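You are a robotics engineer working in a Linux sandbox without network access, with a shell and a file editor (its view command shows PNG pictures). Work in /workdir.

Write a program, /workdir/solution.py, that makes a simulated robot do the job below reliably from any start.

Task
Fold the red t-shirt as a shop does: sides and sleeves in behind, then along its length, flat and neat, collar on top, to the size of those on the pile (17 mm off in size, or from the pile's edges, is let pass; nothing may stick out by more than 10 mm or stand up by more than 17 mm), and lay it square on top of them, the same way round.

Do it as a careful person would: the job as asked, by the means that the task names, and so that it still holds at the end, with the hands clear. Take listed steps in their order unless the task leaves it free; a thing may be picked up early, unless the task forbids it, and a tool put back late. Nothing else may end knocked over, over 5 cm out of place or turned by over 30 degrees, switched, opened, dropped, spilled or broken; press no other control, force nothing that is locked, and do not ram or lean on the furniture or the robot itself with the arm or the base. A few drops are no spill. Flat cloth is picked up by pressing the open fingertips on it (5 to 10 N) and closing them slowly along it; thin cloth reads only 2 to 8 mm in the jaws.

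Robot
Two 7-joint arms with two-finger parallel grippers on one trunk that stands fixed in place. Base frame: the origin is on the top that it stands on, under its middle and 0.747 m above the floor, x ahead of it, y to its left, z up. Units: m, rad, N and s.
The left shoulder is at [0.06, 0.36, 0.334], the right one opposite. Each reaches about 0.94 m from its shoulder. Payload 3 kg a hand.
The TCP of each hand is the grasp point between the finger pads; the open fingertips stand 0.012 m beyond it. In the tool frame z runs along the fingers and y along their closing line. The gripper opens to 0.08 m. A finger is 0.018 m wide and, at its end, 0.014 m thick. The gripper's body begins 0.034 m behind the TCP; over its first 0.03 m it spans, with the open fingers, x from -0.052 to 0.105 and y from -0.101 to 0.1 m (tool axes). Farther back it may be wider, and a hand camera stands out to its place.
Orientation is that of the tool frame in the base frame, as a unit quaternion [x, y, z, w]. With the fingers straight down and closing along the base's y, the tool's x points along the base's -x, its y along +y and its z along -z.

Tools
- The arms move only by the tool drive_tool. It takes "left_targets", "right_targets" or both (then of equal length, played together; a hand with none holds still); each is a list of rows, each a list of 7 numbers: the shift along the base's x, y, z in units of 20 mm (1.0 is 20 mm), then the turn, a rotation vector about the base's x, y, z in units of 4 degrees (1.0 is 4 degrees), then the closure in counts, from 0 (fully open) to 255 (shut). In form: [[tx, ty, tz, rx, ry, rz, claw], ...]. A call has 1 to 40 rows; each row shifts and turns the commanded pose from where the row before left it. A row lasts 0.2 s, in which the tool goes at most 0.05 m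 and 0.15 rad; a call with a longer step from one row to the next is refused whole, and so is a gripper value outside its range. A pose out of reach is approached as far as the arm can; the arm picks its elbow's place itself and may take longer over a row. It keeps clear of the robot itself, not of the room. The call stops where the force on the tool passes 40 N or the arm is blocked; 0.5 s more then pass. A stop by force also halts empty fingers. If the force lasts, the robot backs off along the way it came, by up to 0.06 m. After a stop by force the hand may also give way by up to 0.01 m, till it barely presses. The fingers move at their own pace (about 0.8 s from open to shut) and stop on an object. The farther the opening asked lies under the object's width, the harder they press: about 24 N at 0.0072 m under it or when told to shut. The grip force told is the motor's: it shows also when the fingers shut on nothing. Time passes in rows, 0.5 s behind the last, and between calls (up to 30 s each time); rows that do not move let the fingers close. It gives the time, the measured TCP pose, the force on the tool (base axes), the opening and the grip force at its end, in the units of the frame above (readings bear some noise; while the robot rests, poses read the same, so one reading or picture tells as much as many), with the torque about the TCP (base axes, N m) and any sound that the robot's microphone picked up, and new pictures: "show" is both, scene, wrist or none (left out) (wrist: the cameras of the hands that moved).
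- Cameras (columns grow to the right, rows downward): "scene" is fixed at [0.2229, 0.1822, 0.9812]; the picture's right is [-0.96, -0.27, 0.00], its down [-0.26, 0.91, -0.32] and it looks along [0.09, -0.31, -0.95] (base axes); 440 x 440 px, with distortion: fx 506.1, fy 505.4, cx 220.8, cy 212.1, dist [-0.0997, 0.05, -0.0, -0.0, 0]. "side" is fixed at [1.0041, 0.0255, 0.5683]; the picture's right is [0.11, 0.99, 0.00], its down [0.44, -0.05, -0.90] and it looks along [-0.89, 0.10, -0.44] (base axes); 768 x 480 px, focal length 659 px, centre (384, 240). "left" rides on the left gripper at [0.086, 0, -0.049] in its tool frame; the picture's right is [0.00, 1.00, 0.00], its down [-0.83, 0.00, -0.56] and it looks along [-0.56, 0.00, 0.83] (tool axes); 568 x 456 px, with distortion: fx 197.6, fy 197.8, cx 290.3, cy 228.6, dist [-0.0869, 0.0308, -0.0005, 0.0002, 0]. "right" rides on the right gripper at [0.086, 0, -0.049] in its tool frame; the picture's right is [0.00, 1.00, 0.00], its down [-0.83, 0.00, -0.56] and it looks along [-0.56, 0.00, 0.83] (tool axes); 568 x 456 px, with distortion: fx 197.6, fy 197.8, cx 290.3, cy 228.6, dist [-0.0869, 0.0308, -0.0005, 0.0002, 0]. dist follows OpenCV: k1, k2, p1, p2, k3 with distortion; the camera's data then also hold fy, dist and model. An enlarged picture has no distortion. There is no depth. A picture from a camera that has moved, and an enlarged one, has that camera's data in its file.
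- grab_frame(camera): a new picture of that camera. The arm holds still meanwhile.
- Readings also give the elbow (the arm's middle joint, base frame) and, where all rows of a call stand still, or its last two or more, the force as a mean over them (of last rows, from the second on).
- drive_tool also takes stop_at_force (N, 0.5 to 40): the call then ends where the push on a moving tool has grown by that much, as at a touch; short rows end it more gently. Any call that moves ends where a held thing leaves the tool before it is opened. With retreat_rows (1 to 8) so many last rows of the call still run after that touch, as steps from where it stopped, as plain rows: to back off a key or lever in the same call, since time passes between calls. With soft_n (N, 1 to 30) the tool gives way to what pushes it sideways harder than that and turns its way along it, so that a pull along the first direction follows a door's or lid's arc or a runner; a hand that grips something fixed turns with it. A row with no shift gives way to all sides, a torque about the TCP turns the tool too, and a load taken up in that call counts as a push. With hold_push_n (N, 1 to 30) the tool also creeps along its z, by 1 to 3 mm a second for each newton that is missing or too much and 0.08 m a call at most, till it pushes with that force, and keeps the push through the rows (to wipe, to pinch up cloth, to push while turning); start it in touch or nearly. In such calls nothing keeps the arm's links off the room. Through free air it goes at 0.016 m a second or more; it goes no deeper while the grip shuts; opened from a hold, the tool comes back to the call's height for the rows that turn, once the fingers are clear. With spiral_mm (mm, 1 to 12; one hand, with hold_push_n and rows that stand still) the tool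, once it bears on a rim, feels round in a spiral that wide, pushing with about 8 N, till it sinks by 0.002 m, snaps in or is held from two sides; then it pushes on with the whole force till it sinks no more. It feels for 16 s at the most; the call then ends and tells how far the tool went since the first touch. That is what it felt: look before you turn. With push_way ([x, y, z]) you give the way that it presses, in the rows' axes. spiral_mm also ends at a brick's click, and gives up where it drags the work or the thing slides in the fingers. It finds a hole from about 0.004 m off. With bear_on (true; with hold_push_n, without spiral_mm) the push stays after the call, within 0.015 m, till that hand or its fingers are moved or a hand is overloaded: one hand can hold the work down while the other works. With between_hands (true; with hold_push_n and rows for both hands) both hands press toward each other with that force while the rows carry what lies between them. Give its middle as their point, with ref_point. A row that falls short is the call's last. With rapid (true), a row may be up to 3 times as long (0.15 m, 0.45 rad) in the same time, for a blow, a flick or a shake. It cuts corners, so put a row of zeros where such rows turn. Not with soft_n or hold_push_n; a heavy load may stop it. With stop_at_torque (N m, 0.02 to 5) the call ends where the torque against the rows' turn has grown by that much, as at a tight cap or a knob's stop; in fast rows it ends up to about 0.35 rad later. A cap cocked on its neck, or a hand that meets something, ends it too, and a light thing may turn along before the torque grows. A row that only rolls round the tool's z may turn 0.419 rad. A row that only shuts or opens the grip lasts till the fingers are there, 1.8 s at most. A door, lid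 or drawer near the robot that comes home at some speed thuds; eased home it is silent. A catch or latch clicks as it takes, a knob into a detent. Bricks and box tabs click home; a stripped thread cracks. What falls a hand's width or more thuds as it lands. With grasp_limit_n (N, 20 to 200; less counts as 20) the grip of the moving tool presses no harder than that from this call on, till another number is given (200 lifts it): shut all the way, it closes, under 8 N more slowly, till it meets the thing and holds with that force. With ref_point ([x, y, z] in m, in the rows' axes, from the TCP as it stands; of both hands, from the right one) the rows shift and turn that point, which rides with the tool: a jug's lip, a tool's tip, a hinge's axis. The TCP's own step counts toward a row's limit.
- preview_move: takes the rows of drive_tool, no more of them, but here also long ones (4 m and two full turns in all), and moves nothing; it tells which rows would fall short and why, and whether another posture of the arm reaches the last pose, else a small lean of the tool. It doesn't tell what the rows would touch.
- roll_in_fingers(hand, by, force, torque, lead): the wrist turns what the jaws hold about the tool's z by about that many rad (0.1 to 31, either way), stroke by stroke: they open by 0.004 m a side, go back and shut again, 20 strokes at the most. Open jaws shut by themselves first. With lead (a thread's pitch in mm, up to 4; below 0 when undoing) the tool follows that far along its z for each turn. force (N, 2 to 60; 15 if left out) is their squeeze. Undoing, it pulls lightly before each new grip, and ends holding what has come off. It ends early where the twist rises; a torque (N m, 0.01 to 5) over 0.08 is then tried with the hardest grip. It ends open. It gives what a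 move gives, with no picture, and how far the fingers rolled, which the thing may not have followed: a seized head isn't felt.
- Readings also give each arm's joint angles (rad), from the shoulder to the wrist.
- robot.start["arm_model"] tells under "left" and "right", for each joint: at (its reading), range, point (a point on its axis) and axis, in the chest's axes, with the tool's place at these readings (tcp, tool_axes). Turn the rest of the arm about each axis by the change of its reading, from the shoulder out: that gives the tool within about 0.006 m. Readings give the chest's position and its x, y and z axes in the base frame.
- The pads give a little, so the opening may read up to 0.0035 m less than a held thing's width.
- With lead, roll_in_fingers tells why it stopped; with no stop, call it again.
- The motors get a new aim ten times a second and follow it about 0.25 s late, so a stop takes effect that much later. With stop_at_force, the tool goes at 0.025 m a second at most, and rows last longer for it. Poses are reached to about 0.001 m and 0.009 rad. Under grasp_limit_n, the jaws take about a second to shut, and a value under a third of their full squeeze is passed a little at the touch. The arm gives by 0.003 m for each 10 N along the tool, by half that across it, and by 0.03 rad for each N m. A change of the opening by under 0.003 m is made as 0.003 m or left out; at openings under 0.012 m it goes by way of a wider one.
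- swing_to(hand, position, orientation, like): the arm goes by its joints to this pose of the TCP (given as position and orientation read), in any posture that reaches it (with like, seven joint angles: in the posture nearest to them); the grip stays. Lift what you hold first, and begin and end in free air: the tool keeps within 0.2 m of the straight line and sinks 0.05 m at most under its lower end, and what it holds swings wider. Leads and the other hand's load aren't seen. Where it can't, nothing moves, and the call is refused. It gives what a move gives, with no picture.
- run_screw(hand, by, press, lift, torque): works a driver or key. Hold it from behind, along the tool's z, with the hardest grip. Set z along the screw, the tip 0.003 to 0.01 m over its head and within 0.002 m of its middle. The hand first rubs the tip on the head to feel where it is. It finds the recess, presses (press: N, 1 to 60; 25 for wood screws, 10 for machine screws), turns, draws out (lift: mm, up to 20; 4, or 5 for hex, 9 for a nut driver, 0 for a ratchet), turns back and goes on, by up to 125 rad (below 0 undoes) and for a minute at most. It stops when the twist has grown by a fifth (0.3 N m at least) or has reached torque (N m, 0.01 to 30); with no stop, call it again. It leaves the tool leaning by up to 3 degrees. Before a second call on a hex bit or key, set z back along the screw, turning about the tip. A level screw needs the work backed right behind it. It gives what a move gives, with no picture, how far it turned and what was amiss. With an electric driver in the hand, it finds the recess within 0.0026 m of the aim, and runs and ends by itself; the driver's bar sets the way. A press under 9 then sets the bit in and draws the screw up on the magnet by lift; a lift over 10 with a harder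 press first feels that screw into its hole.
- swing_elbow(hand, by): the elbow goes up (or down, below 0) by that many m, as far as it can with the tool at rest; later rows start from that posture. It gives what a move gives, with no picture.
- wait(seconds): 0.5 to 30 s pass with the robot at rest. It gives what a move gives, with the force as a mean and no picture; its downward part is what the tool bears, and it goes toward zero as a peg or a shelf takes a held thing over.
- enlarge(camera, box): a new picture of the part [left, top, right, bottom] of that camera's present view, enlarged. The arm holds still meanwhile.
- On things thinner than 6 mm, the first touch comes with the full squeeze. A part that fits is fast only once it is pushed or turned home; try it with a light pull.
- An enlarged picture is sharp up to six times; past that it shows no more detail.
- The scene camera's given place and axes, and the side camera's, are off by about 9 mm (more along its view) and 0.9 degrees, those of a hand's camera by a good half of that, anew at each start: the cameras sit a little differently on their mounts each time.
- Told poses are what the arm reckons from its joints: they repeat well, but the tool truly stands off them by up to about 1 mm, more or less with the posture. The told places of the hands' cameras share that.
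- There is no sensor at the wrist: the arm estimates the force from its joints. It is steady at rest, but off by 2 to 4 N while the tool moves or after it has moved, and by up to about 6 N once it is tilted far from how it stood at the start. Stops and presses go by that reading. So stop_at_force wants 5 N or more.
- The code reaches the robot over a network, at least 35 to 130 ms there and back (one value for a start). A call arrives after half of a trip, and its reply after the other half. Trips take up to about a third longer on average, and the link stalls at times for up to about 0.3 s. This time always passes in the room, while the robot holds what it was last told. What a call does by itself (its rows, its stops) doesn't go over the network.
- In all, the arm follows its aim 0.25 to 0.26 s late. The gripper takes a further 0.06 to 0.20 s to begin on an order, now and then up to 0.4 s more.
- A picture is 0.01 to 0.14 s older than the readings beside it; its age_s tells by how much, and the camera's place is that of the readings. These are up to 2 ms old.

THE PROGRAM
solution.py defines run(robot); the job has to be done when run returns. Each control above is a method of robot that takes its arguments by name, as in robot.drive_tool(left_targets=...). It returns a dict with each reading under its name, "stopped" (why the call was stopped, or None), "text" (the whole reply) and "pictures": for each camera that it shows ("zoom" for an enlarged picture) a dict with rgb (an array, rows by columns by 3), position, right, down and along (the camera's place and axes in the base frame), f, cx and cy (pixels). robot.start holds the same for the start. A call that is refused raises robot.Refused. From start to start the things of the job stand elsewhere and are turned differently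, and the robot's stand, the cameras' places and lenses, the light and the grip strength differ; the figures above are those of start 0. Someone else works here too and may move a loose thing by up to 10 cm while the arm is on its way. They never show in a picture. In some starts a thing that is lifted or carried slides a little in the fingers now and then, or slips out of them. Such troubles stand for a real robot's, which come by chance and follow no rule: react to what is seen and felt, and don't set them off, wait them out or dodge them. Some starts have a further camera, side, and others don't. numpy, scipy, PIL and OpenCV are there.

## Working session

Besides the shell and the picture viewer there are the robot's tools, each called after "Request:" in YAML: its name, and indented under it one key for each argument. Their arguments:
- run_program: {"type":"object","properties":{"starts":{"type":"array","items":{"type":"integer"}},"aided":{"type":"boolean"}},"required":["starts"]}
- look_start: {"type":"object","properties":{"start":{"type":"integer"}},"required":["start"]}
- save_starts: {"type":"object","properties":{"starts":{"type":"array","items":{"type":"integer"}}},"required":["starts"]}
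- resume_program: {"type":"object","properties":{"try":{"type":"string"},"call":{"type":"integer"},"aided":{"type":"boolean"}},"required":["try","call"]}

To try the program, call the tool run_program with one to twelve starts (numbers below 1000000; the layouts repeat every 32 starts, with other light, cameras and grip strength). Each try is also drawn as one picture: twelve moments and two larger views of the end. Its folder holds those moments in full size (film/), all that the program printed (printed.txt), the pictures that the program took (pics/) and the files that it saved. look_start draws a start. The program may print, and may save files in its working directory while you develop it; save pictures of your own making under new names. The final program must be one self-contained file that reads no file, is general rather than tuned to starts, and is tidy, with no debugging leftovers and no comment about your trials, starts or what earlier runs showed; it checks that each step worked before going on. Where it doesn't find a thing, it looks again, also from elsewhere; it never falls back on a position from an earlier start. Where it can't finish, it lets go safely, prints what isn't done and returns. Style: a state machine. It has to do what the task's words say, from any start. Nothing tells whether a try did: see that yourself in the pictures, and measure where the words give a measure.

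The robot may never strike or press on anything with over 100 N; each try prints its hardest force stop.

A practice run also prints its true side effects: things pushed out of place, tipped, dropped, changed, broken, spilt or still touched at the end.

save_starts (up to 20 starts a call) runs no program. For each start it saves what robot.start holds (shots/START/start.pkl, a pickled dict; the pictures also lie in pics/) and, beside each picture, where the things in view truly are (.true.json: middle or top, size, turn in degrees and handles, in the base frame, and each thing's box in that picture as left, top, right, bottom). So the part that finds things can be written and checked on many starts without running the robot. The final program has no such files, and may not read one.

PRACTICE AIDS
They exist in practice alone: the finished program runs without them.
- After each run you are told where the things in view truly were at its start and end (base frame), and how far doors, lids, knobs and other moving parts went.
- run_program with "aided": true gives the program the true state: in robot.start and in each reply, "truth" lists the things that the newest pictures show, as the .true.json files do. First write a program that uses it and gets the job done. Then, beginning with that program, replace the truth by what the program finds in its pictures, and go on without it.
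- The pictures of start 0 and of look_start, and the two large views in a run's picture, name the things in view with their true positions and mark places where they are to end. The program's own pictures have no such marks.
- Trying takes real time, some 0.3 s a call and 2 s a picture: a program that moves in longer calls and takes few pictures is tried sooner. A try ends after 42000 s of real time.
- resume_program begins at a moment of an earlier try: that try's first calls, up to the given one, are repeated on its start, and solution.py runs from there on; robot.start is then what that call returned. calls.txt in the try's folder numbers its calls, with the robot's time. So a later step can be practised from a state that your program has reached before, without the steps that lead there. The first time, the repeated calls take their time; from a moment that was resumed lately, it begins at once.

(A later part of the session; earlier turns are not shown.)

```bash
mkdir -p /tmp/w; cd /workdir/dev; wc -l m*.py; cat m50_job.py
```

```text
    66 m00_head.py
   460 m10_motion.py
   130 m20_camera.py
   309 m30_sight.py
   562 m40_hands.py
   649 m50_job.py
    12 map1.py
    10 mk.py
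    13 mkl.py
  2211 total


# ----------------------------------------------------------------------------------------------
# The job, as a state machine: each state does one step and gives the state that follows.
# ----------------------------------------------------------------------------------------------

THICKNESS, TOLERANCE = 0.021, 0.017
# How much longer and wider a shirt ends up, patted flat on the pile, than its creases are laid apart.
SPREADING = np.array([0.003, 0.016])
# How much farther in a side's crease comes to lie than halfway between the pinch and where it is let go.
SIDE_DRIFT = 0.008
# How far a folded shirt hangs aside for each degree that it is pinched askew.
SWAY = 0.0008
# How far ahead of the robot the shirt is spread, and the radius of the room that it takes.
WORK_AHEAD, WORK_RADIUS = 0.3, 0.26
PILE_SHIFTS = Grid((-0.26, -0.46), (0.33, 0.47), 0.02).xy.reshape(-1, 2).round(3)
# How far a hand shifts sideways between the pictures that give a height.
STEREO = (-0.05, 0.05, 0.0)
MOST_STEPS, MOST_TROUBLES, MOST_PATS = 300, 30, 12


def cheapest(choices, cost, enough):
    """The lowest cost and its choice; the search ends at one that is low enough."""
    best = (math.inf, None)
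    for choice in choices:
        best = min(best, (cost(choice), choice), key=lambda pair: pair[0])
        if best[0] < enough:
            break
    return best


class Fold:
    """A fold in the shirt's own axes.

    Each span is a place to pinch and the place to lay it on. The fingers close along one heading and from this opening,
    and let go at this height.
    """

    def __init__(self, spans, closing, opening, height, price=0.0):
        self.spans, self.closing, self.opening, self.height, self.price = spans, closing, opening, height, price
        self.crease = spans.mean(axis=1)
        if closing:
            self.crease[:, 0] = 0.0, SHOULDER


class Job:
    def __init__(self, robot):
        self.bench = Bench(robot)
        self.body = self.bench.body
        self.outline = self.frame = self.goal = self.home = self.shift = self.size = None
        self.released, self.edges, self.creases = {}, {}, {}
        self.stroked, self.bumps = [], []
        self.slides = self.pats = self.rejects = self.stuck = 0
        self.draws, self.spreads = 1, 0
        self.gauged = self.ridged = False
        self.resume = self.survey
        self.undone = "the t-shirt is not folded"

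    def run(self):
        state, troubles = self.resume, 0
        for _ in range(MOST_STEPS):
            try:
                state = state()
            except Trouble as trouble:
                print(f"{state.__name__}: {trouble}")
                troubles, self.stuck = troubles + 1, self.stuck + 1
                if isinstance(trouble, Lost) or troubles == MOST_TROUBLES:
                    break
                if isinstance(trouble, Untidy) or self.stuck > 5 and self.resume in (self.check_folds, self.locate_pile):
                    self.resume, self.undone = self.make_room, "the t-shirt is not folded"
                    self.draws, self.stuck = 2, 0
                state = self.recover
            if state is None:
                return
        self.give_up()

    def recover(self):
        self.bench.let_go()
        return self.resume

    def give_up(self):
        try:
            self.bench.let_go()
            if self.home is not None:
                self.return_pile()
        except Trouble as trouble:
            print(f"clearing up: {trouble}")
        print(f"Not done: {self.undone}.")

    # Getting to know the place

    def survey(self):
        """Finds the table's edge and the pile from high up."""
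        bench, body = self.bench, self.body
        for view in WIDE_VIEWS:
            bench.view(*view)
            pictures = [bench.picture(h) for h in HANDS]
            if view is WIDE_VIEWS[0]:
                table = bench.table = Table(pictures, body.table)
                # A top that ends right in front of the robot has open room beyond it; a deep one may stand against a wall.
                ahead = table.far + (0.35 if table.far < 0.58 else 0.0)
                behind = max(-table.normal @ arm.foot for arm in body.arms.values())
                body.walls = [(table.normal, ahead), (-table.normal, behind + 0.28)]
            try:
                bench.set_pile(Pile(pictures, bench.table))
            except Trouble:
                continue
            bench.table.find_sides(pictures, bench.pile.frame.place(packet_pattern()))
            self.resume = self.size_up if self.gauged else self.gauge
            return self.resume
        raise Lost("the pile is not in sight")

    def gauge(self):
        """Touches a bare spot of the table with each hand, and sets its camera right by the fingertips."""
        bench, body = self.bench, self.body
        cloth = bench.look(0.02).points[::40]
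        ring = [[*(0.1 * direction(a)), 0] for a in range(0, 360, 45)]
        heights = []
        for hand in HANDS:
            def price(origins, _):
                gaps = np.linalg.norm(origins[:, None] - cloth, axis=2).min(axis=1)
                return excess(0.12 - gaps) + 10 * np.linalg.norm(origins - [0.4, 0.1 * SIDE[hand]], axis=1)

            spot = bench.sites([0], ring, {hand: [[0, 0, 0]]}, price, 1)[0].origin
            plan = body.plan([{hand: [Way(at(spot, HOVER), heading(spot - body.arms[hand].foot), give=(30, 10, 0), claw=0),
                                      Way(at(spot, 0.012)), Way(at(spot, -0.025), speed=0.006), Way(at(spot, HOVER))]}])
            bench.begin(plan)
            bench.check(body.move(part(plan.ways, 0, 2)))
            self.place_camera(hand)
            if not body.move(part(plan.ways, 2, 3), stop_at_force=6):
                raise Trouble("the table top was not felt")
            heights.append(body.tip(hand)[2] - tip_rise(body.now[hand].pose[4]))
            bench.check(body.move(part(plan.ways, 3)))
            bench.rest()
        body.table = bench.table.height = float(np.mean(heights))
        return self.align_cameras

    def place_camera(self, hand):
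        pose = self.body.measured(hand)
        around = pose[:3] + np.array([[x, y, 0] for x in (-0.03, 0.025) for y in (-0.07, 0.07)]) @ rotation(pose).T
        self.bench.camera_shifts[hand] += camera_shift(self.bench.enlarged(hand, self.bench.picture(hand), around), pose)

    def align_cameras(self):
        """Turns each hand about its camera, and sets the camera's axes right so that its pictures agree."""
        bench, body = self.bench, self.body
        self.resume, self.gauged = self.survey, True
        shots = {h: [(bench.picture(h), body.measured(h))] for h in HANDS}
        for yaw, pitch in ((-40, 18), (0, -15), (40, 18)):
            turned = rotation([0, 0, 0, yaw, pitch, 0])
            bench.check(body.move({h: [Way(picture.position + turned @ ((pose[:3] - picture.position) @ rotation(pose)),
                                           yaw, pitch, give=EXACT)] for h, ((picture, pose), *_) in shots.items()}))
            for hand in HANDS:
                shots[hand].append((bench.picture(hand), body.measured(hand)))
        bench.camera_turns = {h: camera_turn(*zip(*shots[h]), bench.table.height) for h in HANDS}
        return self.survey

    def size_up(self):
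        """Measures the height of the pile, and the size to fold to."""
        bench, pile = self.bench, self.bench.pile
        self.resume = self.survey
        pictures = bench.measure_pile(STEREO)
        pile.top += np.median(pile.surface(pictures, -0.03, 0.03)[:, 2]) + ROUNDING / 2
        pile.measure(pictures[-1:], bench.table)
        self.size = pile.size - SPREADING
        return self.make_room

    def make_room(self):
        """Draws the pile aside if it stands where the shirt has to be spread."""
        bench, pile = self.bench, self.bench.pile
        self.resume = self.make_room
        # On a narrow top that lies askew, the room is on its wider side.
        middle = WORK_AHEAD * np.array([1, -bench.table.normal[1] * np.interp(bench.table.far, [0.35, 0.45], [1.2, 0])])
        if pile.beside(middle) > WORK_RADIUS:
            return self.inspect
        outline = bench.look()
        outline = outline if pile.beside(outline.middle) > 0.03 else None
        hand = bench.nearest_first(pile.middle)[0]
        prices, bends = bench.routes(PILE_SHIFTS, outline)
        prices += (excess(WORK_RADIUS + 0.07 - pile.beside(middle - PILE_SHIFTS))
                   + 3 * bench.awkward(hand, pile.middle + PILE_SHIFTS, pile.top)
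                   + excess(0.13 - bench.table.inset(pile.middle + PILE_SHIFTS)))
        self.shift_pile(PILE_SHIFTS[prices.argmin()], 0.025, outline)
        return self.inspect

    def shift_pile(self, shift, thickness, cloth=None):
        """Draws the pile along and looks where it has got to."""
        bench = self.bench
        self.home = bench.pile.middle if self.home is None else self.home
        bench.drag(shift, thickness, cloth)
        seen, = bench.look_at_pile(is_blue if cloth else is_red_or_blue)
        if seen.area < 0.02:
            raise Trouble("the pile is not in sight")
        off = np.diff(bench.pile.overhang(seen.points), axis=0)[0] / 2 @ bench.pile.frame.axes
        bench.set_pile(bench.pile.moved(off))
        if norm(off) > 0.03:
            raise Trouble("the pile has not come all the way")

    # Spreading the shirt out

    def inspect(self):
        """Looks at the unfolded shirt and chooses the next step."""
        self.resume, self.edges = self.inspect, {}
        outline = self.outline = self.bench.look()
        if self.bench.pile.beside(outline.points).min() < -0.02 or self.stuck > 5:
            return self.gather
        if self.draws or self.stuck > 2:
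            return self.draw_out
        self.frame = outline.hem()
        if self.frame is not None:
            self.released = {hand: self.frame.place(SLEEVE_TIP * [1, SIDE[hand]]) for hand in HANDS}
            self.spreads = 0
            whole, flaps = outline.refine(self.frame, pattern()), self.flaps()
            # The print is on the chest. On a flap that lies over the back it shows only in part, or nearer to the hem.
            if outline.printed > (0.0026 if 0 in flaps else 0.0015) and self.frame.own(outline.print_points)[:, 0].mean() > 0.222:
                return self.turn_round
            # A collar that two strokes have not brought out lies underneath.
            if flaps and (0 in flaps or self.flap_width(0) < 0.06):
                return self.smooth
            if max(map(self.flap_width, range(len(FLAPS)))) < 0.028 + 0.006 * self.rejects and whole.scale.min() > 0.92:
                self.frame = Frame(whole.origin, whole.angle)
                return self.fold_side
            self.rejects += bool(self.stroked)
        return self.spread if self.spreads < 2 and self.far_corners() else self.draw_out

    def lowest_corners(self):
        """The corners that hung down while two hands held the shirt, the lowest one first."""
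        hull = self.outline.hull()
        drops = (hull - self.released["right"]) @ perp(self.released["left"] - self.released["right"])
        return hull[np.argsort(-drops)[:max(1, np.sum(drops > 0.6 * drops.max()))]]

    def far_corners(self):
        """The two corners farthest apart, the left one first, but not the same two again; None if they are too close."""
        hull, again = self.outline.hull(), len(self.released) == 2
        pair = max(itertools.product(self.lowest_corners() if again else hull, hull), key=lambda p: norm(p[0] - p[1]))
        left, right = sorted(pair, key=lambda corner: -corner[1])
        return (left, right) if norm(left - right) > (0.36 if again else 0.41) and left[1] > right[1] + 0.1 else None

    def lead_corner(self):
        """The corner to draw the shirt out by, and the hand for it: the one that hung lowest, if the shirt has hung."""
        if len(self.released) == 1:
            (hand, place), = self.released.items()
            return self.outline.farthest(place), OTHER[hand]
        if len(self.released) == 2:
            corner = self.lowest_corners()[0]
            return corner, self.bench.nearest_first(corner)[0]
        return self.outline.farthest(self.outline.middle), "right"

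    def handle(self, plan, thickness):
        """Pinches, carries and lets go as planned."""
        ways = self.bench.pinch(plan, self.outline, thickness)
        self.released = {}
        self.bench.carry(ways)
        self.stuck = 0

    def shake_out(self, plan):
        self.handle(plan, 0.008)
        self.draws, self.spreads = max(self.draws - 1, 0), self.spreads + 1 if len(plan.ways) == 2 else 0
        self.released = {hand: ways[-3].tip[:2] for hand, ways in plan.ways.items()}
        self.stroked, self.slides = [], 0
        return self.inspect

    def farther(self, place):
        """How much farther from the edge to pinch near this place, for the pinches that failed there."""
        return 0.005 * self.bench.misses(place)

    def corner_grip(self, corner, inset, turn, play, opening):
        """A grip on a corner, clear of the table's edge, with the fingers closing so many degrees off the way that it points."""
        table, farther = self.bench.table, self.farther(corner)
        place, outward = self.outline.tip(corner, inset + farther)
        return Grip(place - max(0, 0.016 + farther - table.inset(place)) * table.normal, outward + turn, play, opening + farther)

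    def gather(self):
        """Brings the shirt to the free part of the table as a heap."""
        bench, floor = self.bench, self.bench.table.height
        level, lift = floor, 0.06 if bench.pile.beside(self.outline.points).min() > 0 else 0.35
        if bench.pile.beside(self.outline.points).max() < 0.09:
            self.outline, level = *bench.look_at_pile(is_red), bench.pile.top
        outline = self.outline
        inner = outline.points[outline.depth(outline.points) > 0.5 * outline.depths[outline.mask].max()][::10]
        places = {h: inner[np.argmin(bench.awkward(h, inner, level) - 30 * outline.depth(inner)
                                     + excess(0.04 - bench.table.inset(inner)))] for h in HANDS}
        hand = min(HANDS, key=lambda h: bench.awkward(h, places[h], level) - SIDE[h] * places[h][1])
        place, goal = places[hand], bench.open_place(hand)
        bench.stand_aside(OTHER[hand])
        self.handle(self.body.plan(bench.pinching(
            {hand: bench.easy_grip(hand, place, 0.05)},
            {hand: [Way(at(place, level + lift)), Way(at(goal, level + lift), give=FREE), Way(at(goal, floor + 0.04))]},
            level)), 0.03)
        return self.inspect

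    def draw_out(self):
        """Lifts the shirt by one corner and lays it down at full length, which shows the corner opposite."""
< truncated lines 304-398 >
....append([place, [place[0], 2 * (crease + SIDE_DRIFT) - place[1]]])
            folds.append(Fold(np.array(spans) * [1, side], 90, 0.026, 0.014, 1.3 * excess(along)))
        return folds

    def fold_side(self):
        """Folds a side in over the back, sleeve and all."""
        self.resume = self.check_folds
        fold = self.make_fold(self.side_folds(self.frame.own(self.outline.points)))
        if fold is None:
            return self.slide
        side = int(np.sign(fold.spans[0, 0, 1]))
        self.edges[side] = fold.spans[..., 1].mean() - side * SIDE_DRIFT
        return self.check_folds

    def fold_length(self):
        """Folds the upper half back over the lower one, so that the collar comes to lie on top."""
        outline, frame = self.outline, self.frame
        own, middle, shoulders = frame.own(outline.points), (self.creases[1] + self.creases[-1]) / 2, []
        for side in (1, -1):
            edge = outline.edge(frame, 1, side, 0.37, 0.395)[:, 1]
            place = np.array([SHOULDER + 0.006, (np.median(edge) if len(edge) else self.creases[side](SHOULDER)) - side * 0.018])
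            if outline.shows(frame.place([place]))[0]:
                place[0] = own[np.abs(own[:, 1] - place[1]) < 0.002, 0].max()
            shoulders.append(place)
        crease, spans = np.mean(shoulders, axis=0)[0] - self.size[0], []
        for shoulder in shoulders:
            along, across = shoulder - [0.033 + self.farther(frame.place(shoulder)), 0]
            spans.append([[along, across], [2 * crease - along, across + middle(2 * crease - along) - middle(along)]])
        if self.make_fold([Fold(np.array(spans), 0, 0.034, 0.022)]) is None:
            return self.slide
        self.frame, self.shift = Frame(frame.place([crease, middle(crease)]), frame.angle + 180), None
        return self.locate_pile

    def fold_price(self, fold, site, shifts=0.0):
        """A rough price for a fold with the shirt lying in this frame, or shifted from there."""
        bench, spans, prices = self.bench, site.place(fold.spans) + shifts, []
        for left, right in itertools.permutations(np.moveaxis(spans, -3, 0)):
            prices.append(bench.awkward("left", left, 0) + bench.awkward("right", right, 0)
                          + 0.05 * excess(right[..., 1] - left[..., 1] + 0.15 - 0.6 * np.linalg.norm(left - right, axis=-1)))
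        grips, ends = spans[..., 0, :], site.place([fold.crease]) + shifts
        return (fold.price + np.min(np.sum(prices, axis=-1), axis=0) + excess(-0.01 - bench.table.inset(ends)).sum(axis=(-1, -2))
                + 4 * excess(0.03 - bench.table.inset(grips), 0.09 - grips[..., 0]).sum(axis=-1))

    def fold_options(self, folds, site):
        """The most promising of these folds with the shirt lying in this frame, and the ways to make it."""
        fold = min(folds, key=lambda f: self.fold_price(f, site))
        spans = site.place(fold.spans)
        on_table = self.bench.table.inset(spans[:, 0]).min() > 0.012
        return fold, self.bench.folding(spans, site.angle + fold.closing, fold.opening, fold.height) if on_table else []

    def fold_cost(self, folds, site):
        fold, options = self.fold_options(folds, site)
        return fold.price + self.bench.cost(options, 25)

    def fold_site(self, folds, hands=None, first=lambda site: 0.0):
        """The cost of one of these folds where the shirt would lie best for it, and its frame there.

        hands and first give the places and the cost of a move that comes before the fold.
        """
        bench, frame, cloth = self.bench, self.frame, self.shape()[::10]
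        middle, loose = cloth.mean(axis=0), np.isin(np.sign(cloth[:, 1]), list(self.edges), invert=True)

        def price(origins, angle):
            turn = Frame((0, 0), angle)
            hanging = np.maximum(0, -bench.table.inset(origins[:, None] + turn.place(cloth))).mean(axis=1)
            shifts = origins + turn.place(middle) - frame.place(middle)
            halfway = Frame(frame.place(middle), (angle + frame.angle) / 2).place(cloth - middle) + shifts[:, None] / 2
            return (np.min([self.fold_price(fold, turn, origins[:, None, None]) for fold in folds], axis=0)
                    + ((angle - frame.angle) / (40 if self.edges else 20)) ** 2 + 500 * hanging + 30 * excess(hanging - 0.025)
                    + 0.02 * excess(np.linalg.norm(shifts, axis=1)) + 0.3 * bench.crowded(halfway, -0.01, 0.15).sum(axis=1))

        turns = np.arange(-108, 109, 6) if self.edges else np.arange(-60, 61, 5)
        return cheapest(bench.sites(frame.angle + turns, np.c_[cloth, 0.3 * loose], hands or {}, price, 10),
                        lambda site: max(self.fold_cost(folds, site), first(site)), 35)

    def make_fold(self, folds):
        """Makes one of these folds and gives it. Where there is no room, gives None and sets the goal to slide the shirt to."""
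        here = self.fold_cost(folds, self.frame)
        if here == math.inf and self.slides and self.frame.offset(self.goal, self.shape()) < 0.005:
            here, self.frame = self.fold_cost(folds, self.goal), self.goal
        if here > 50 and self.slides < 4:
            there, self.goal = self.fold_site(folds)
            if there < 0.6 * here:
                return None
        if here == math.inf:
            raise Untidy("there is no room to fold the t-shirt where it lies")
        fold, options = self.fold_options(folds, self.frame)
        self.handle(self.body.plan(options, 25), 0.002 if len(self.edges) < 2 else 0.006)
        self.slides, self.stroked = 0, list(set(self.stroked))
        return fold

    def slide(self):
        """Slides the flat shirt toward where there is room for the next step."""
        bench = self.bench
        places = self.frame.own(self.outline.grid.xy[::16, ::16].reshape(-1, 2))
        places = places[(self.outline.depth(self.frame.place(places)) > 0.025) & (places[:, 0] < 0.38)]
        middle = places.mean(axis=0)
        goals = [self.frame.toward(self.goal, share, middle) for share in (1.0, 0.6, 0.35)]
        goal = cheapest(goals, lambda site: bench.cost(bench.sliding(places, self.frame, site), 20), 60)[1] or self.goal
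        bench.push(self.body.plan(bench.sliding(places, self.frame, goal), 20), self.outline, 0.002 + 0.005 * len(self.edges))
        self.frame = goal
        self.slides += 1
        return self.resume

    # Laying the shirt on the pile

    def locate_pile(self):
        """Looks at the pile again, and finds how far it has to come for both hands to reach over it."""
        self.resume = self.locate_pile
        self.bench.rest()
        self.bench.measure_pile()
        if self.shift is None:
            self.shift = self.pile_shift()
        return self.check_packet

    def pile_shift(self):
        bench, pile = self.bench, self.bench.pile

        def cost(shift):
            stand = pile.moved(shift)
            over = bench.cost(bench.laying(stand.frame, stand.top + 0.05, stand), pile=stand) + 8 * shift.any()
            return max(over, self.pickup_site(shift)[0] / 2) if over < 40 else 2 * over

        prices, reach = bench.routes(PILE_SHIFTS)[0], 0
        for hand in HANDS:
            across = SIDE[hand] * np.sign(pile.frame.axes[1, 1]) * 0.05
            for along, height in ((0.03, 0.08), (0.225, 0.26)):
                reach += bench.awkward(hand, pile.frame.place([along, across]) + PILE_SHIFTS, height)
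        shifts = [*scattered(PILE_SHIFTS, prices + 0.15 * reach, 3), *scattered(PILE_SHIFTS, prices + reach, 7)]
        shift = cheapest([np.zeros(2), *shifts], cost, 30)[1]
        return np.zeros(2) if shift is None else shift

    def in_the_way(self, xy, shift):
        """A price for cloth at these places while the pile is drawn along by this shift."""
        legs = (self.bench.routes(shift[None])[1][0], shift)
        return sum(excess(0.025 - self.bench.pile.beside(xy - leg)).sum(axis=-1) for leg in legs) * shift.any()

    def pickup_cost(self, site, shift):
        bench, stand = self.bench, self.bench.pile.moved(shift)
        if self.in_the_way(site.place(packet_pattern()[::10]), shift) > 4:
            return math.inf
        return bench.cost(bench.laying(site, bench.table.height, stand), 25, stand)

    def pickup_site(self, shift):
        """The cost of carrying the folded shirt to the shifted pile from where it would lie best for that, and its frame there."""
        bench, pile, cloth = self.bench, self.bench.pile, packet_pattern()[::10]

        def price(origins, angle):
            return ((wrap(angle - pile.frame.angle) / 25) ** 2 + (wrap(angle - self.frame.angle) / 50) ** 2
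                    + 3 * self.in_the_way(origins[:, None] + Frame((0, 0), angle).place(cloth), shift)
                    + 20 * np.linalg.norm(origins + 0.11 * direction(angle) - [0.35, 0], axis=1))

        grips = {h: [[0.03, SIDE[h] * np.sign(pile.frame.axes[1, 1]) * 0.05, 0]] for h in HANDS}
        sites = bench.sites(pile.frame.angle + np.arange(-60, 61, 12), np.c_[cloth, 0 * cloth[:, 0]], grips, price, 10)
        return cheapest(sites, lambda site: self.pickup_cost(site, shift), 45)

    def check_packet(self):
        """Measures the folded shirt on the table and chooses what has to be moved before it can go on the pile."""
        bench = self.bench
        self.resume = self.locate_pile
        outline = self.outline = bench.look(0.012)
        fitted = outline.fit(packet_pattern(bench.pile.size), self.frame.angle + np.arange(-40, 41, 4))
        self.frame = Frame(fitted.origin, fitted.angle)
        longer, wider = np.ptp(self.frame.own(outline.points), axis=0) - bench.pile.size
        # A collar that stands up makes the shirt look short, and falls flat when it is carried.
        if not (-0.05 < longer < 0.04 and -0.026 < wider < 0.016) or outline.printed < 0.001:
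            raise Untidy("the folded t-shirt has not got the size of the others, with its front on top")
        self.undone = "the folded t-shirt does not lie on the pile"
        here = self.pickup_cost(self.frame, self.shift)
        if here > 50 and self.slides < 4:
            there, self.goal = self.pickup_site(self.shift)
            if there < 0.7 * here:
                return self.slide
        return self.fetch_pile if self.shift.any() and here < math.inf else self.carry

    def fetch_pile(self):
        """Draws the pile to where both hands reach over it."""
        shift, self.shift = self.shift, None
        self.shift_pile(shift, 0.008, self.outline)
        self.shift = np.zeros(2)
        return self.locate_pile

    def carry(self):
        """Lays the folded shirt on the pile: with both hands, which keeps it flatter, or else with one."""
        bench, pile, level = self.bench, self.bench.pile, self.bench.table.height
        try:
            plan = self.body.plan(bench.laying(self.frame, level, pile), 25)
        except NoWay:
            hand = bench.nearest_first(pile.middle)[0]
            bench.stand_aside(OTHER[hand])
            plan = self.body.plan(bench.laying(self.frame, level, pile, [hand]))
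        # A shirt that is pinched askew hangs to one side, so the hands go that much to the other.
        skew, aimed = np.mean([(w[2].yaw - self.frame.angle) % 180 - 90 for w in plan.ways.values()]), copy.deepcopy(plan.ways)
        for way in itertools.chain(*part(aimed, -7).values()):
            way.tip = way.tip + at(SWAY * skew * pile.frame.axes[1], 0)
        with contextlib.suppress(NoWay):
            self.body.rows(aimed, {**self.body.now, **plan.first}, strict=True)
            plan.ways = aimed
        ways = bench.pinch(plan, self.outline, 0.012)
        self.resume, self.ridged, self.pats = self.check_pile, len(ways) == 1, 0
        bench.carry(ways)
        return self.check_pile

    def check_pile(self):
        """Measures how far the shirt stands up, and compares its edges with those of the pile under it."""
        bench, pile = self.bench, self.bench.pile
        self.resume = self.check_pile
        if not self.pats:
            bench.rest()
        pictures = bench.look_down(pile.middle, pile.top, STEREO)
        shirt, both = bench.look_at_pile(is_red, is_red_or_blue, pictures=pictures[-1:])
        if not shirt.area or pile.beside(shirt.points).min() > 0:
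            return self.check_packet
        self.outline, beyond = shirt, pile.overhang(shirt.points)
        surface = pile.surface(pictures, 0.0, 0.06)
        surface = surface[shirt.depth(surface[:, :2]) > 0.012] - THICKNESS * UP
        standing = np.percentile(surface[:, 2], 99) if len(surface) else math.inf
        print(f"edges beyond those of the pile: {np.round(1000 * beyond.T).astype(int).tolist()} mm, "
              f"standing up: {1000 * standing:.0f} mm")
        # The pile's rounded rim reaches a little farther than it looks, so less is let pass on the small side.
        offs = np.r_[beyond.ravel(), beyond.sum(axis=0)]
        off = max(offs.max(), 0.007 - offs.min(), (pile.overhang(both.points) - beyond).max())
        if off < 2 * TOLERANCE and standing > 0.65 * TOLERANCE and self.pats < MOST_PATS:
            high = surface[surface[:, 2] > 0.55 * TOLERANCE]
            self.bumps = list(scattered(high[:, :2], -high[:, 2], 4))
            return self.pat
        if max(off, standing) > TOLERANCE:
            raise Untidy("the t-shirt does not lie flat and square on the pile")
        self.undone, self.resume = "the pile is not back in its place", self.finish
        return self.finish

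    def pat(self):
        """Presses the bumps flat. A ridge along the front is smoothed instead, by opening the fingers on it."""
        bench = self.bench
        places = bench.pile.frame.place([[0.15, 0], [0.085, 0]]) if self.ridged else self.bumps
        openings = np.arange(0.025, 0.061, 0.007) if self.ridged else [0.02]
        self.ridged, self.pats = False, self.pats + max(len(places), 3)
        for place in places:
            with contextlib.suppress(NoWay):
                plan = self.body.plan(bench.patting(place, openings[0], 10 if len(openings) > 1 else 60), 40)
                (hand, tip), = bench.touch(plan, None, 0.012).items()
                bench.check(self.body.move({hand: [Way(tip, claw=claw_for(opening)) for opening in openings]
                                            + plan.ways[hand][1::-1]}))
        return self.check_pile

    def return_pile(self):
        """Draws the pile back to where it stood."""
        self.bench.rest()
        if norm(self.home - self.bench.pile.middle) > 0.02:
            self.shift_pile(self.home - self.bench.pile.middle, 0.016)
        self.home, self.pats = None, min(self.pats, MOST_PATS // 2)
        return self.check_pile

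    def finish(self):
        if self.home is not None:
            return self.return_pile
        self.bench.rest()
        print("Done: the red t-shirt lies folded on the pile.")
        return None


def run(robot):
    Job(robot).run()
```

```bash
cd /workdir/dev; sed -n 300,402p m50_job.py
```

```text
    def draw(self, corner, hand):
        bench, grip = self.bench, self.corner_grip(corner, 0.012, 90, 12, 0.032)
        if bench.awkward(hand, grip.place, 0) + bench.crowded(grip.place, 0.01) > 6:
            return self.gather
        bench.stand_aside(OTHER[hand])
        try:
            plan = self.body.plan(bench.drawing(hand, grip, self.outline.middle))
        except NoWay:
            return self.gather
        return self.shake_out(plan)

    def spread(self):
        """Hangs the shirt between two corners and lays it down away from the robot."""
        # The first time, the shirt hangs doubled from a diagonal, and would slide off if that were laid at the table's edge.
        margin = 0.012 if self.spreads else 0.05
        for turns in ((0, 0), (0, 90), (90, 0)):
            grips = {hand: self.corner_grip(corner, 0.016, turn, 45, 0.036)
                     for hand, corner, turn in zip(HANDS, self.far_corners(), turns)}
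            try:
                plan = self.body.plan(self.bench.spreading(grips, turns, margin), 25)
            except NoWay:
                continue
            return self.shake_out(plan)
        return self.draw_out

    def flap_width(self, flap):
        rim, way = FLAPS[flap]
        return np.percentile(self.outline.shortfall(self.frame.place(rim), way @ self.frame.axes), 70)

    def flaps(self):
        """The widths of the flaps that are worth a stroke, by their numbers; that of the collar is 0."""
        widths = {flap: self.flap_width(flap) for flap, (_, way) in enumerate(FLAPS)
                  if self.stroked.count(flap) < 2 and np.sign(way[1]) not in self.edges}
        return {flap: width for flap, width in widths.items() if width > 0.02 + 0.007 * self.stroked.count(flap)}

    def smooth(self):
        """Slides the shirt to where it can be folded, and strokes open its upper edge, which lands folded over."""
        bench, frame = self.bench, self.frame
        flap, width = max(self.flaps().items(), key=lambda pair: pair[1] - 0.06 * abs(FLAPS[pair[0]][1][1]) ** 0.5)
        if not (self.stroked or self.edges or self.slides):
            hands = {h: [[0.06, 0, 0], [LENGTH + 0.04, 0, 0]] for h in HANDS}
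            self.goal = self.fold_site(self.side_folds(pattern()), hands,
                                       lambda site: bench.cost(bench.stroking(site, flap, width), 25))[1] or frame
            if frame.offset(self.goal, HALF_SHIRT) > 0.025:
                return self.slide
        try:
            plan = self.body.plan(bench.stroking(frame, flap, width, self.size[1] / 2 if self.edges else BODY), 40)
        except NoWay:
            self.stroked.append(flap)
        else:
            bench.push(plan, self.outline, 0.004 + 0.004 * len(self.edges))
        self.stroked.append(flap)
        return self.resume

    # Folding

    def shape(self):
        return pattern(self.edges.get(-1, -1.0), self.edges.get(1, 1.0))

    def check_folds(self):
        """Finds the shirt as it should lie by now, measures its side folds and chooses the next fold."""
        self.resume = self.check_folds
        outline = self.outline = self.bench.look()
        fitted = outline.fit(self.shape(), self.frame.angle + np.arange(-60, 61, 4))
        frame = self.frame = Frame(fitted.origin, fitted.angle)
        if outline.agreement(frame.place(self.shape()), 0.015).mean() < 0.5:
            raise Untidy("the t-shirt has lost its shape")
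        for side, wanted in self.edges.items():
            edge = outline.edge(frame, 1, side, 0.02, 0.39)
            self.creases[side] = np.poly1d(np.polyfit(*edge.T, 1) if len(edge) > 25 else [wanted])
            if (np.abs(edge[:, 1] - wanted) > 0.025).any():
                raise Untidy("a side fold is not straight")
        if self.flaps():
            return self.smooth
        return self.fold_side if len(self.edges) < 2 else self.fold_length

    def side_folds(self, own):
        """The side folds to choose from, for a shirt with these places of its own. The nearer the hem, the better."""
        folds, width, table = [], self.size[1], self.bench.table
        for side, along in itertools.product([s for s in (1, -1) if s not in self.edges], (0.0, 0.03, 0.06)):
            half, spans = own * [1, side], []
            for corner, slope, inset in (([along, BODY], 1.0, [0.012, -0.009]), (SLEEVE_TIP, 0.3, [-0.003, -0.012])):
                # A corner that hangs over the table's edge is taken to be where it belongs, and has to be slid in first.
                if table.inset(self.frame.place(np.multiply(corner, [1, side]))) > -0.015:
                    corner = half[np.argmax(half[:, 1] - slope * np.abs(half[:, 0] - corner[0]))]
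                place = np.add(corner, inset) + np.sign(inset) * self.farther(self.frame.place(np.multiply(corner, [1, side])))
                crease = side * self.creases[-side](place[0]) + width if self.edges else width / 2
                spans.append([place, [place[0], 2 * (crease + SIDE_DRIFT) - place[1]]])
            folds.append(Fold(np.array(spans) * [1, side], 90, 0.026, 0.014, 1.3 * excess(along)))
        return folds

    def fold_side(self):
        """Folds a side in over the back, sleeve and all."""
        self.resume = self.check_folds
        fold = self.make_fold(self.side_folds(self.frame.own(self.outline.points)))
        if fold is None:
            return self.slide
        side = int(np.sign(fold.spans[0, 0, 1]))
        self.edges[side] = fold.spans[..., 1].mean() - side * SIDE_DRIFT
        return self.check_folds

    def fold_length(self):
        """Folds the upper half back over the lower one, so that the collar comes to lie on top."""
```

```bash
cd /workdir/dev; sed -n 1,290p m40_hands.py
```

```text
# ----------------------------------------------------------------------------------------------
# Handling cloth
# ----------------------------------------------------------------------------------------------

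# Heights of the fingertips: on the way to cloth, under its surface for a light push, and above that push to skim it.
HOVER, LIGHT_PUSH, SKIM = 0.09, 0.002, 0.005
# How much deeper a hand pushes into the pile to draw it along, and how far the pile stays behind.
FIRM_PUSH, LAG = 0.005, 0.004
# How much of a folded shirt is taken between the fingers to carry it, and how far it then hangs down.
BITE, HANGING = 0.07, 0.183
WORK_AREA = ((-0.1, -0.75), (0.75, 0.75))
# Poses of the left hand for a wide view, as place, yaw and pitch; those of the right hand are opposite.
WIDE_VIEWS = (([0.375, 0.3, 0.49], 0, 22), ([0.33, 0.5, 0.47], 35, 10), ([0.36, 0.22, 0.49], -10, 0))


class Grip:
    """Where to pinch, along which heading the fingers close, and by how many degrees that may be off."""

    def __init__(self, place, closing, play=12, opening=0.03, lean=(0.0, 0.0)):
        self.place, self.closing, self.play = np.asarray(place, float), closing, play
        self.opening, self.lean = opening, lean


def part(ways, first, last=None):
    return {hand: w[first:last] for hand, w in ways.items()}


def tip_rise(pitch):
    """How high the middle of a pitched fingertip stands when its edge touches."""
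    return 0.008 * abs(math.sin(math.radians(pitch)))


def touching(way):
    """Where the middle of the fingertips stands when they touch a waypoint's place with their lower edge."""
    return way.tip + at(-0.007 * np.clip(way.pitch / 25, -1, 1) * direction(way.yaw), tip_rise(way.pitch))


def excess(*amounts):
    """The sum of the squares of those amounts that are above zero, in square centimetres."""
    return sum(np.maximum(0, 100 * amount) ** 2 for amount in amounts)


def mirrored(half):
    """The corners round a shape, from those along its left half."""
    return np.vstack([half, np.array(half)[::-1] * [1, -1, 1]])


def filled(corners):
    """Places all over the shape with these corners, and last its middle four times; further columns are blended along."""
    corners = np.array(corners, float)
    rim = np.vstack([np.linspace(a, b, int(norm((b - a)[:2]) / 0.08) + 1, endpoint=False)
                     for a, b in zip(corners, np.roll(corners, -1, axis=0))])
    middle = rim.mean(axis=0)
    return np.vstack([rim, (rim[::2] + middle) / 2, [middle] * 4])


def scattered(places, prices, count):
    """Up to so many of the places, by price, with no two close together."""
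    prices = prices.copy()
    for _ in range(count):
        if prices.min() == np.inf:
            return
        place = places[prices.argmin()]
        prices[np.linalg.norm(places - place, axis=1) < 0.045] = np.inf
        yield place


class Bench:
    """The robot at its table: looks, finds room, and pinches, carries and lets go of cloth."""

    def __init__(self, robot):
        self.robot, self.body = robot, Body(robot)
        self.table = self.pile = None
        self.missed, self.doubt = [], False
        self.camera_shifts = {hand: np.zeros(3) for hand in HANDS}
        self.camera_turns = {hand: np.zeros(3) for hand in HANDS}

    def set_pile(self, pile):
        self.pile = self.body.pile = pile

    # Looking

    def picture(self, hand, data=None):
        picture = Picture(data or self.robot.grab_frame(camera=hand)["pictures"][hand])
        picture.correct(self.body.measured(hand), self.camera_shifts[hand], self.camera_turns[hand])
        return picture

    def enlarged(self, hand, picture, points):
        pixels = np.clip(picture.project(points), 0, picture.size)
        box = np.r_[pixels.min(axis=0), pixels.max(axis=0)].astype(int)
        if (box[2:] - box[:2]).min() < 20:
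            return picture
        return self.picture(hand, self.robot.enlarge(camera=hand, box=box.tolist())["pictures"]["zoom"])

    def go(self, ways):
        """Takes empty hands to these waypoints, one for each."""
        ways = {h: [w] for h, w in ways.items() if norm(self.body.now[h].pose[:3] - w.tip) > 0.01}
        if ways:
            self.begin(self.body.plan([ways]))

    def view(self, place, yaw, pitch):
        """Takes the left hand to this pose, and the right one opposite."""
        self.go({h: Way(np.multiply(place, [1, SIDE[h], 1]), yaw * SIDE[h], pitch, give=EXACT) for h in HANDS})

    def rest(self):
        """Takes the hands to where they see the table from the mast to its edge."""
        deep = np.interp(self.table.far, [0.52, 0.68], [0, 1])
        self.view(rest_place("left") + 0.08 * deep * UP, 0, 18 - 3 * deep)

    def stand_aside(self, hand):
        self.go({hand: Way(np.array([0.31, 0.58 * SIDE[hand], 0.3]), 40 * SIDE[hand], 10, give=EXACT)})

    def look(self, thickness=0.005):
        """The outline of the red shirt on the table, seen by both hands."""
        height = self.table.height + thickness
        self.rest()
        for next_view in (*WIDE_VIEWS, None):
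            pictures = {h: self.picture(h) for h in HANDS}
            rough = Outline(pictures.values(), is_red, height, self.table, Grid(*WORK_AREA, 0.005))
            if rough.area > 0.006:
                low, high = rough.points.min(axis=0) - 0.05, rough.points.max(axis=0) + 0.05
                corners = np.array([[x, y, height] for x in (low[0], high[0]) for y in (low[1], high[1])])
                outline = Outline([self.enlarged(h, p, corners) for h, p in pictures.items()],
                                  is_red, height, self.table, Grid(low, high, 0.0015))
                if outline.area > 0.006:
                    return outline
            if next_view:
                self.view(*next_view)
        raise Lost("the red t-shirt is not in sight")

    def look_down(self, place, height, shifts=(0.0,)):
        """Close pictures of this place from above, with a hand shifted sideways by so much for each."""
        hand = self.nearest_first(place)[0]
        bearing = heading(place - self.body.arms[hand].foot)
        plan = self.body.plan([{hand: [Way(at(Frame(place, yaw).place([0.063, shift]), height + 0.25), yaw, 18, give=EXACT)
                                       for shift in shifts]} for yaw in bearing + np.array([0, 30, -30, 70, -70])])
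        corners = np.array([at(place + 0.2 * direction(a), height) for a in range(0, 360, 30)])
        self.begin(plan)
        pictures = [self.enlarged(hand, self.picture(hand), corners)]
        for way in plan.ways[hand][1:]:
            self.check(self.body.move({hand: [way]}))
            pictures.append(self.enlarged(hand, self.picture(hand), corners))
        return pictures

    def measure_pile(self, shifts=(0.0,)):
        """Measures the pile from close above, and from its new place if it has been moved. Gives the pictures."""
        for _ in range(3):
            aim = self.pile.middle
            pictures = self.look_down(aim, self.pile.top, shifts)
            self.pile.measure(pictures[-1:], self.table)
            if norm(self.pile.middle - aim) < 0.04:
                break
        return pictures

    def look_at_pile(self, *colours, pictures=None):
        """The outline of what lies on the pile, for each of these colours."""
        middle, top = self.pile.middle, self.pile.top
        pictures, grid = pictures or self.look_down(middle, top), Grid(middle - 0.2, middle + 0.2, 0.0015)
        return [Outline(pictures, colour, top + 0.011, self.table, grid) for colour in colours]

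    def unmoved(self, outline, hand, place):
        """Whether the hand's camera still sees the outline round this place."""
        grid = Grid(place[:2] - 0.08, place[:2] + 0.08, 0.002)
        picture = self.picture(hand)
        rgb, seen = grid.flatten(picture, outline.height)
        seen &= picture.unhidden(np.dstack([grid.xy, np.full(grid.shape, outline.height)])) & outline.shows(grid.xy)
        inside = seen & (outline.grid.sample(outline.plain, grid.xy) > 0.012)
        outside = seen & (outline.depth(grid.xy) < -0.02)
        if not outside.any():
            return True
        red = is_red(*tones(rgb, outside))
        return (inside & ~red).sum() <= 0.15 * inside.sum() and (outside & red).sum() <= 0.15 * outside.sum()

    # Finding room

    def awkward(self, hand, xy, height):
        """A rough price for bringing the fingertips to these places."""
        arms = self.body.arms
        own, other, mast = (np.linalg.norm(xy - p, axis=-1) for p in (arms[hand].foot, arms[OTHER[hand]].foot, 0))
        passing = (xy[..., 0] - arms[hand].foot[0]) / own * norm(arms["left"].foot - arms["right"].foot)
        amounts = [np.interp(height, [0.1, 0.33], [0.235, 0.15]) - own, (own - 0.74) / 3, own - 0.86, 0.22 - other,
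                   (0.16 - passing) * (own > 0.65),
                   np.interp(height, [0.1, 0.2], [0.16, 0.13]) - mast, (0.1 - self.pile.beside(xy)) * (height < 0.04)]
        return (excess(*amounts, *[xy @ normal + 0.12 - far for normal, far in self.body.walls])
                + 0.05 * (height < 0.1) * excess(0.31 - own, 0.25 - mast))

    def crowded(self, xy, margin=0.0, overhang=0.0):
        """A rough price for laying cloth at these places."""
        return excess(0.015 + margin - overhang - self.table.inset(xy), 0.03 + margin + self.table.beyond_sides(xy),
                      2 * (0.015 + margin - self.pile.beside(xy)),
                      5 * (0.075 + margin - np.linalg.norm(xy, axis=-1)),
                      1.5 * (margin - beside_plates(xy)))

    def sites(self, angles, cloth, hands, price=None, count=3):
        """The frames that leave the most room, the best one first.

        In the frame's own axes, cloth lists the corners with the overhang allowed there, and hands lists
        each hand's places with their heights. price adds to that, by origin and angle.
        """
        origins = Grid((0.0, -0.5), (0.68, 0.5), 0.0125).xy.reshape(-1, 2)
        angles, cloth = np.array(angles, float), filled(cloth)
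        cloth[-4:, 2] = -0.07  # with its middle near the edge, cloth slides off the table
        prices = np.zeros((len(angles), len(origins)))
        for row, angle in zip(prices, angles):
            turn = Frame((0, 0), angle)
            row += 0.5 * self.crowded(origins[:, None] + turn.place(cloth[:, :2]), overhang=cloth[:, 2]).sum(axis=1)
            good = row < row.min() + 150
            row[good] += price(origins[good], angle) if price else 0
            for hand, places in hands.items():
                places = np.array(places, float)
                row[good] += self.awkward(hand, origins[good, None] + turn.place(places[:, :2]), places[:, 2]).sum(axis=1)
            row[~good] = np.inf
        found, dearest = [], 2 * prices.min() + 30
        while len(found) < count and prices.min() < dearest:
            i, j = np.unravel_index(prices.argmin(), prices.shape)
            found.append(Frame(origins[j], angles[i]))
            prices[np.ix_(np.abs(wrap(angles - angles[i])) < 12, np.linalg.norm(origins - origins[j], axis=1) < 0.03)] = np.inf
        return found

    def routes(self, shifts, cloth=None):
        """For each of these shifts of the pile, a price for drawing it there and the shift at which the route bends."""
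        rim = self.pile.frame.place(packet_pattern()[::4])
        bends = shifts[:, None] * [[0.5, 0.5], [1, 0], [0, 1], [1, 0.4], [0.4, 1]]
        prices = 0
        for stop in (bends / 3, 2 * bends / 3, bends, *(bends + share * (shifts[:, None] - bends) for share in (0.3, 0.6, 1))):
            rims = rim + stop[:, :, None]
            plate_gap = np.minimum(beside_plates(rim).min() - 0.003 + 0.2 * np.linalg.norm(stop, axis=-1, keepdims=True), 0.018)
            prices += excess(plate_gap - beside_plates(rims), 0.07 - np.linalg.norm(rims, axis=-1),
                             -0.03 - self.table.inset(rims), cloth.depth(rims) + 0.02 if cloth else 0).max(axis=-1)
        prices += 0.5 * excess(0.004 - self.table.inset(rims), self.table.beyond_sides(rims)).max(axis=-1)
        prices = 20 * prices + 30 * (np.linalg.norm(bends, axis=-1) + np.linalg.norm(shifts[:, None] - bends, axis=-1))
        return prices.min(axis=1), bends[np.arange(len(shifts)), prices.argmin(axis=1)]

    def open_place(self, hand):
        """The middle of the free part of the table."""
        ring = [[*(0.15 * direction(a)), 0] for a in range(0, 360, 45)]
        return self.sites([0], ring, {hand: [[0, 0, 0]]},
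                          lambda origins, _: 20 * np.linalg.norm(origins - [0.32, 0], axis=1), 1)[0].origin

    # Moving

    @staticmethod
    def check(stopped):
        if stopped:
            raise Trouble(f"a move was stopped: {stopped}")

    def begin(self, plan):
        """Takes the hands to the start of a plan, by way of free air where they are hemmed in."""
        for escape in (self.lift, self.withdraw):
            with contextlib.suppress(NoWay):
                return self.check(self.body.begin(plan))
            escape()
        return self.check(self.body.begin(plan))

    def easy_grip(self, hand, place, opening, lean=(0.0, 0.0)):
        """A grip for which the hand may stand as it suits the arm."""
        return Grip(place, heading(place - self.body.arms[hand].foot) + 90, 60, opening, lean)

    def pinching(self, grips, carry, level=None):
        """The ways to take these grips, carry them along these waypoints and let go: one for each turn of the hands."""
        level, choices = self.table.height if level is None else level, []
        for hand, grip in grips.items():
            bearing = heading(grip.place - self.body.arms[hand].foot)
            end = next(way.tip for way in reversed(carry[hand]) if way.tip is not None)
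            leave = [Way(claw=claw_for(grip.opening)), Way(end + 0.03 * UP),
                     Way(end + 0.05 * UP + 0.06 * unit(rest_place(hand) - end), give=FREE)]
            choices.append([[Way(at(grip.place, level + HOVER), bearing + turn, give=(grip.play, 20, 0), lean=grip.lean),
                             Way(at(grip.place, level + 0.03)), Way(at(grip.place, level), claw=claw_for(grip.opening))]
                            + carry[hand] + leave
                            for turn in sorted((wrap(grip.closing + k - bearing) for k in (90, -90)), key=abs)])
        return [dict(zip(grips, ways)) for ways in itertools.product(*choices)]

    def drawing(self, hand, grip, middle):
        """The ways to lift cloth that lies round this middle by one grip, and to lay it down across the table."""
        cloth = mirrored([[0, 0.07, 0], [0.12, 0.11, 0.02], [0.3, 0.1, 0.03], [0.52, 0.02, 0]])
        hands = {hand: [[-0.03, 0, 0.53], [0.45, 0, 0.07], [0.52, 0, 0], [0.535, 0, 0]], OTHER[hand]: [[0, 0, 0]]}
        level, across, options = self.table.height, 90 * SIDE[hand], []
        for site in self.sites(across + np.arange(-45, 46, 5), cloth, hands, lambda origins, angle: (
                ((angle - across) / 30) ** 2 + 0.1 * excess(-SIDE[hand] * origins[:, 1] - 0.22)
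                + 10 * np.linalg.norm(origins + 0.26 * direction(angle) - [0.33, 0], axis=1)), 4):
            ways = [Way(at((grip.place + middle) / 2, level + 0.2), give=FREE),
                    Way(at(site.place([-0.03, 0]), level + 0.53), give=FREE), Way(rows=2),
                    Way(at(site.place([0.08, 0]), level + 0.42), give=FREE),
                    Way(at(site.place([0.45, 0]), level + 0.07), give=FREE),
                    Way(at(site.place([0.52, 0]), level + 0.02), give=FREE)]
            options += self.pinching({hand: grip}, {hand: ways})
        return options
```

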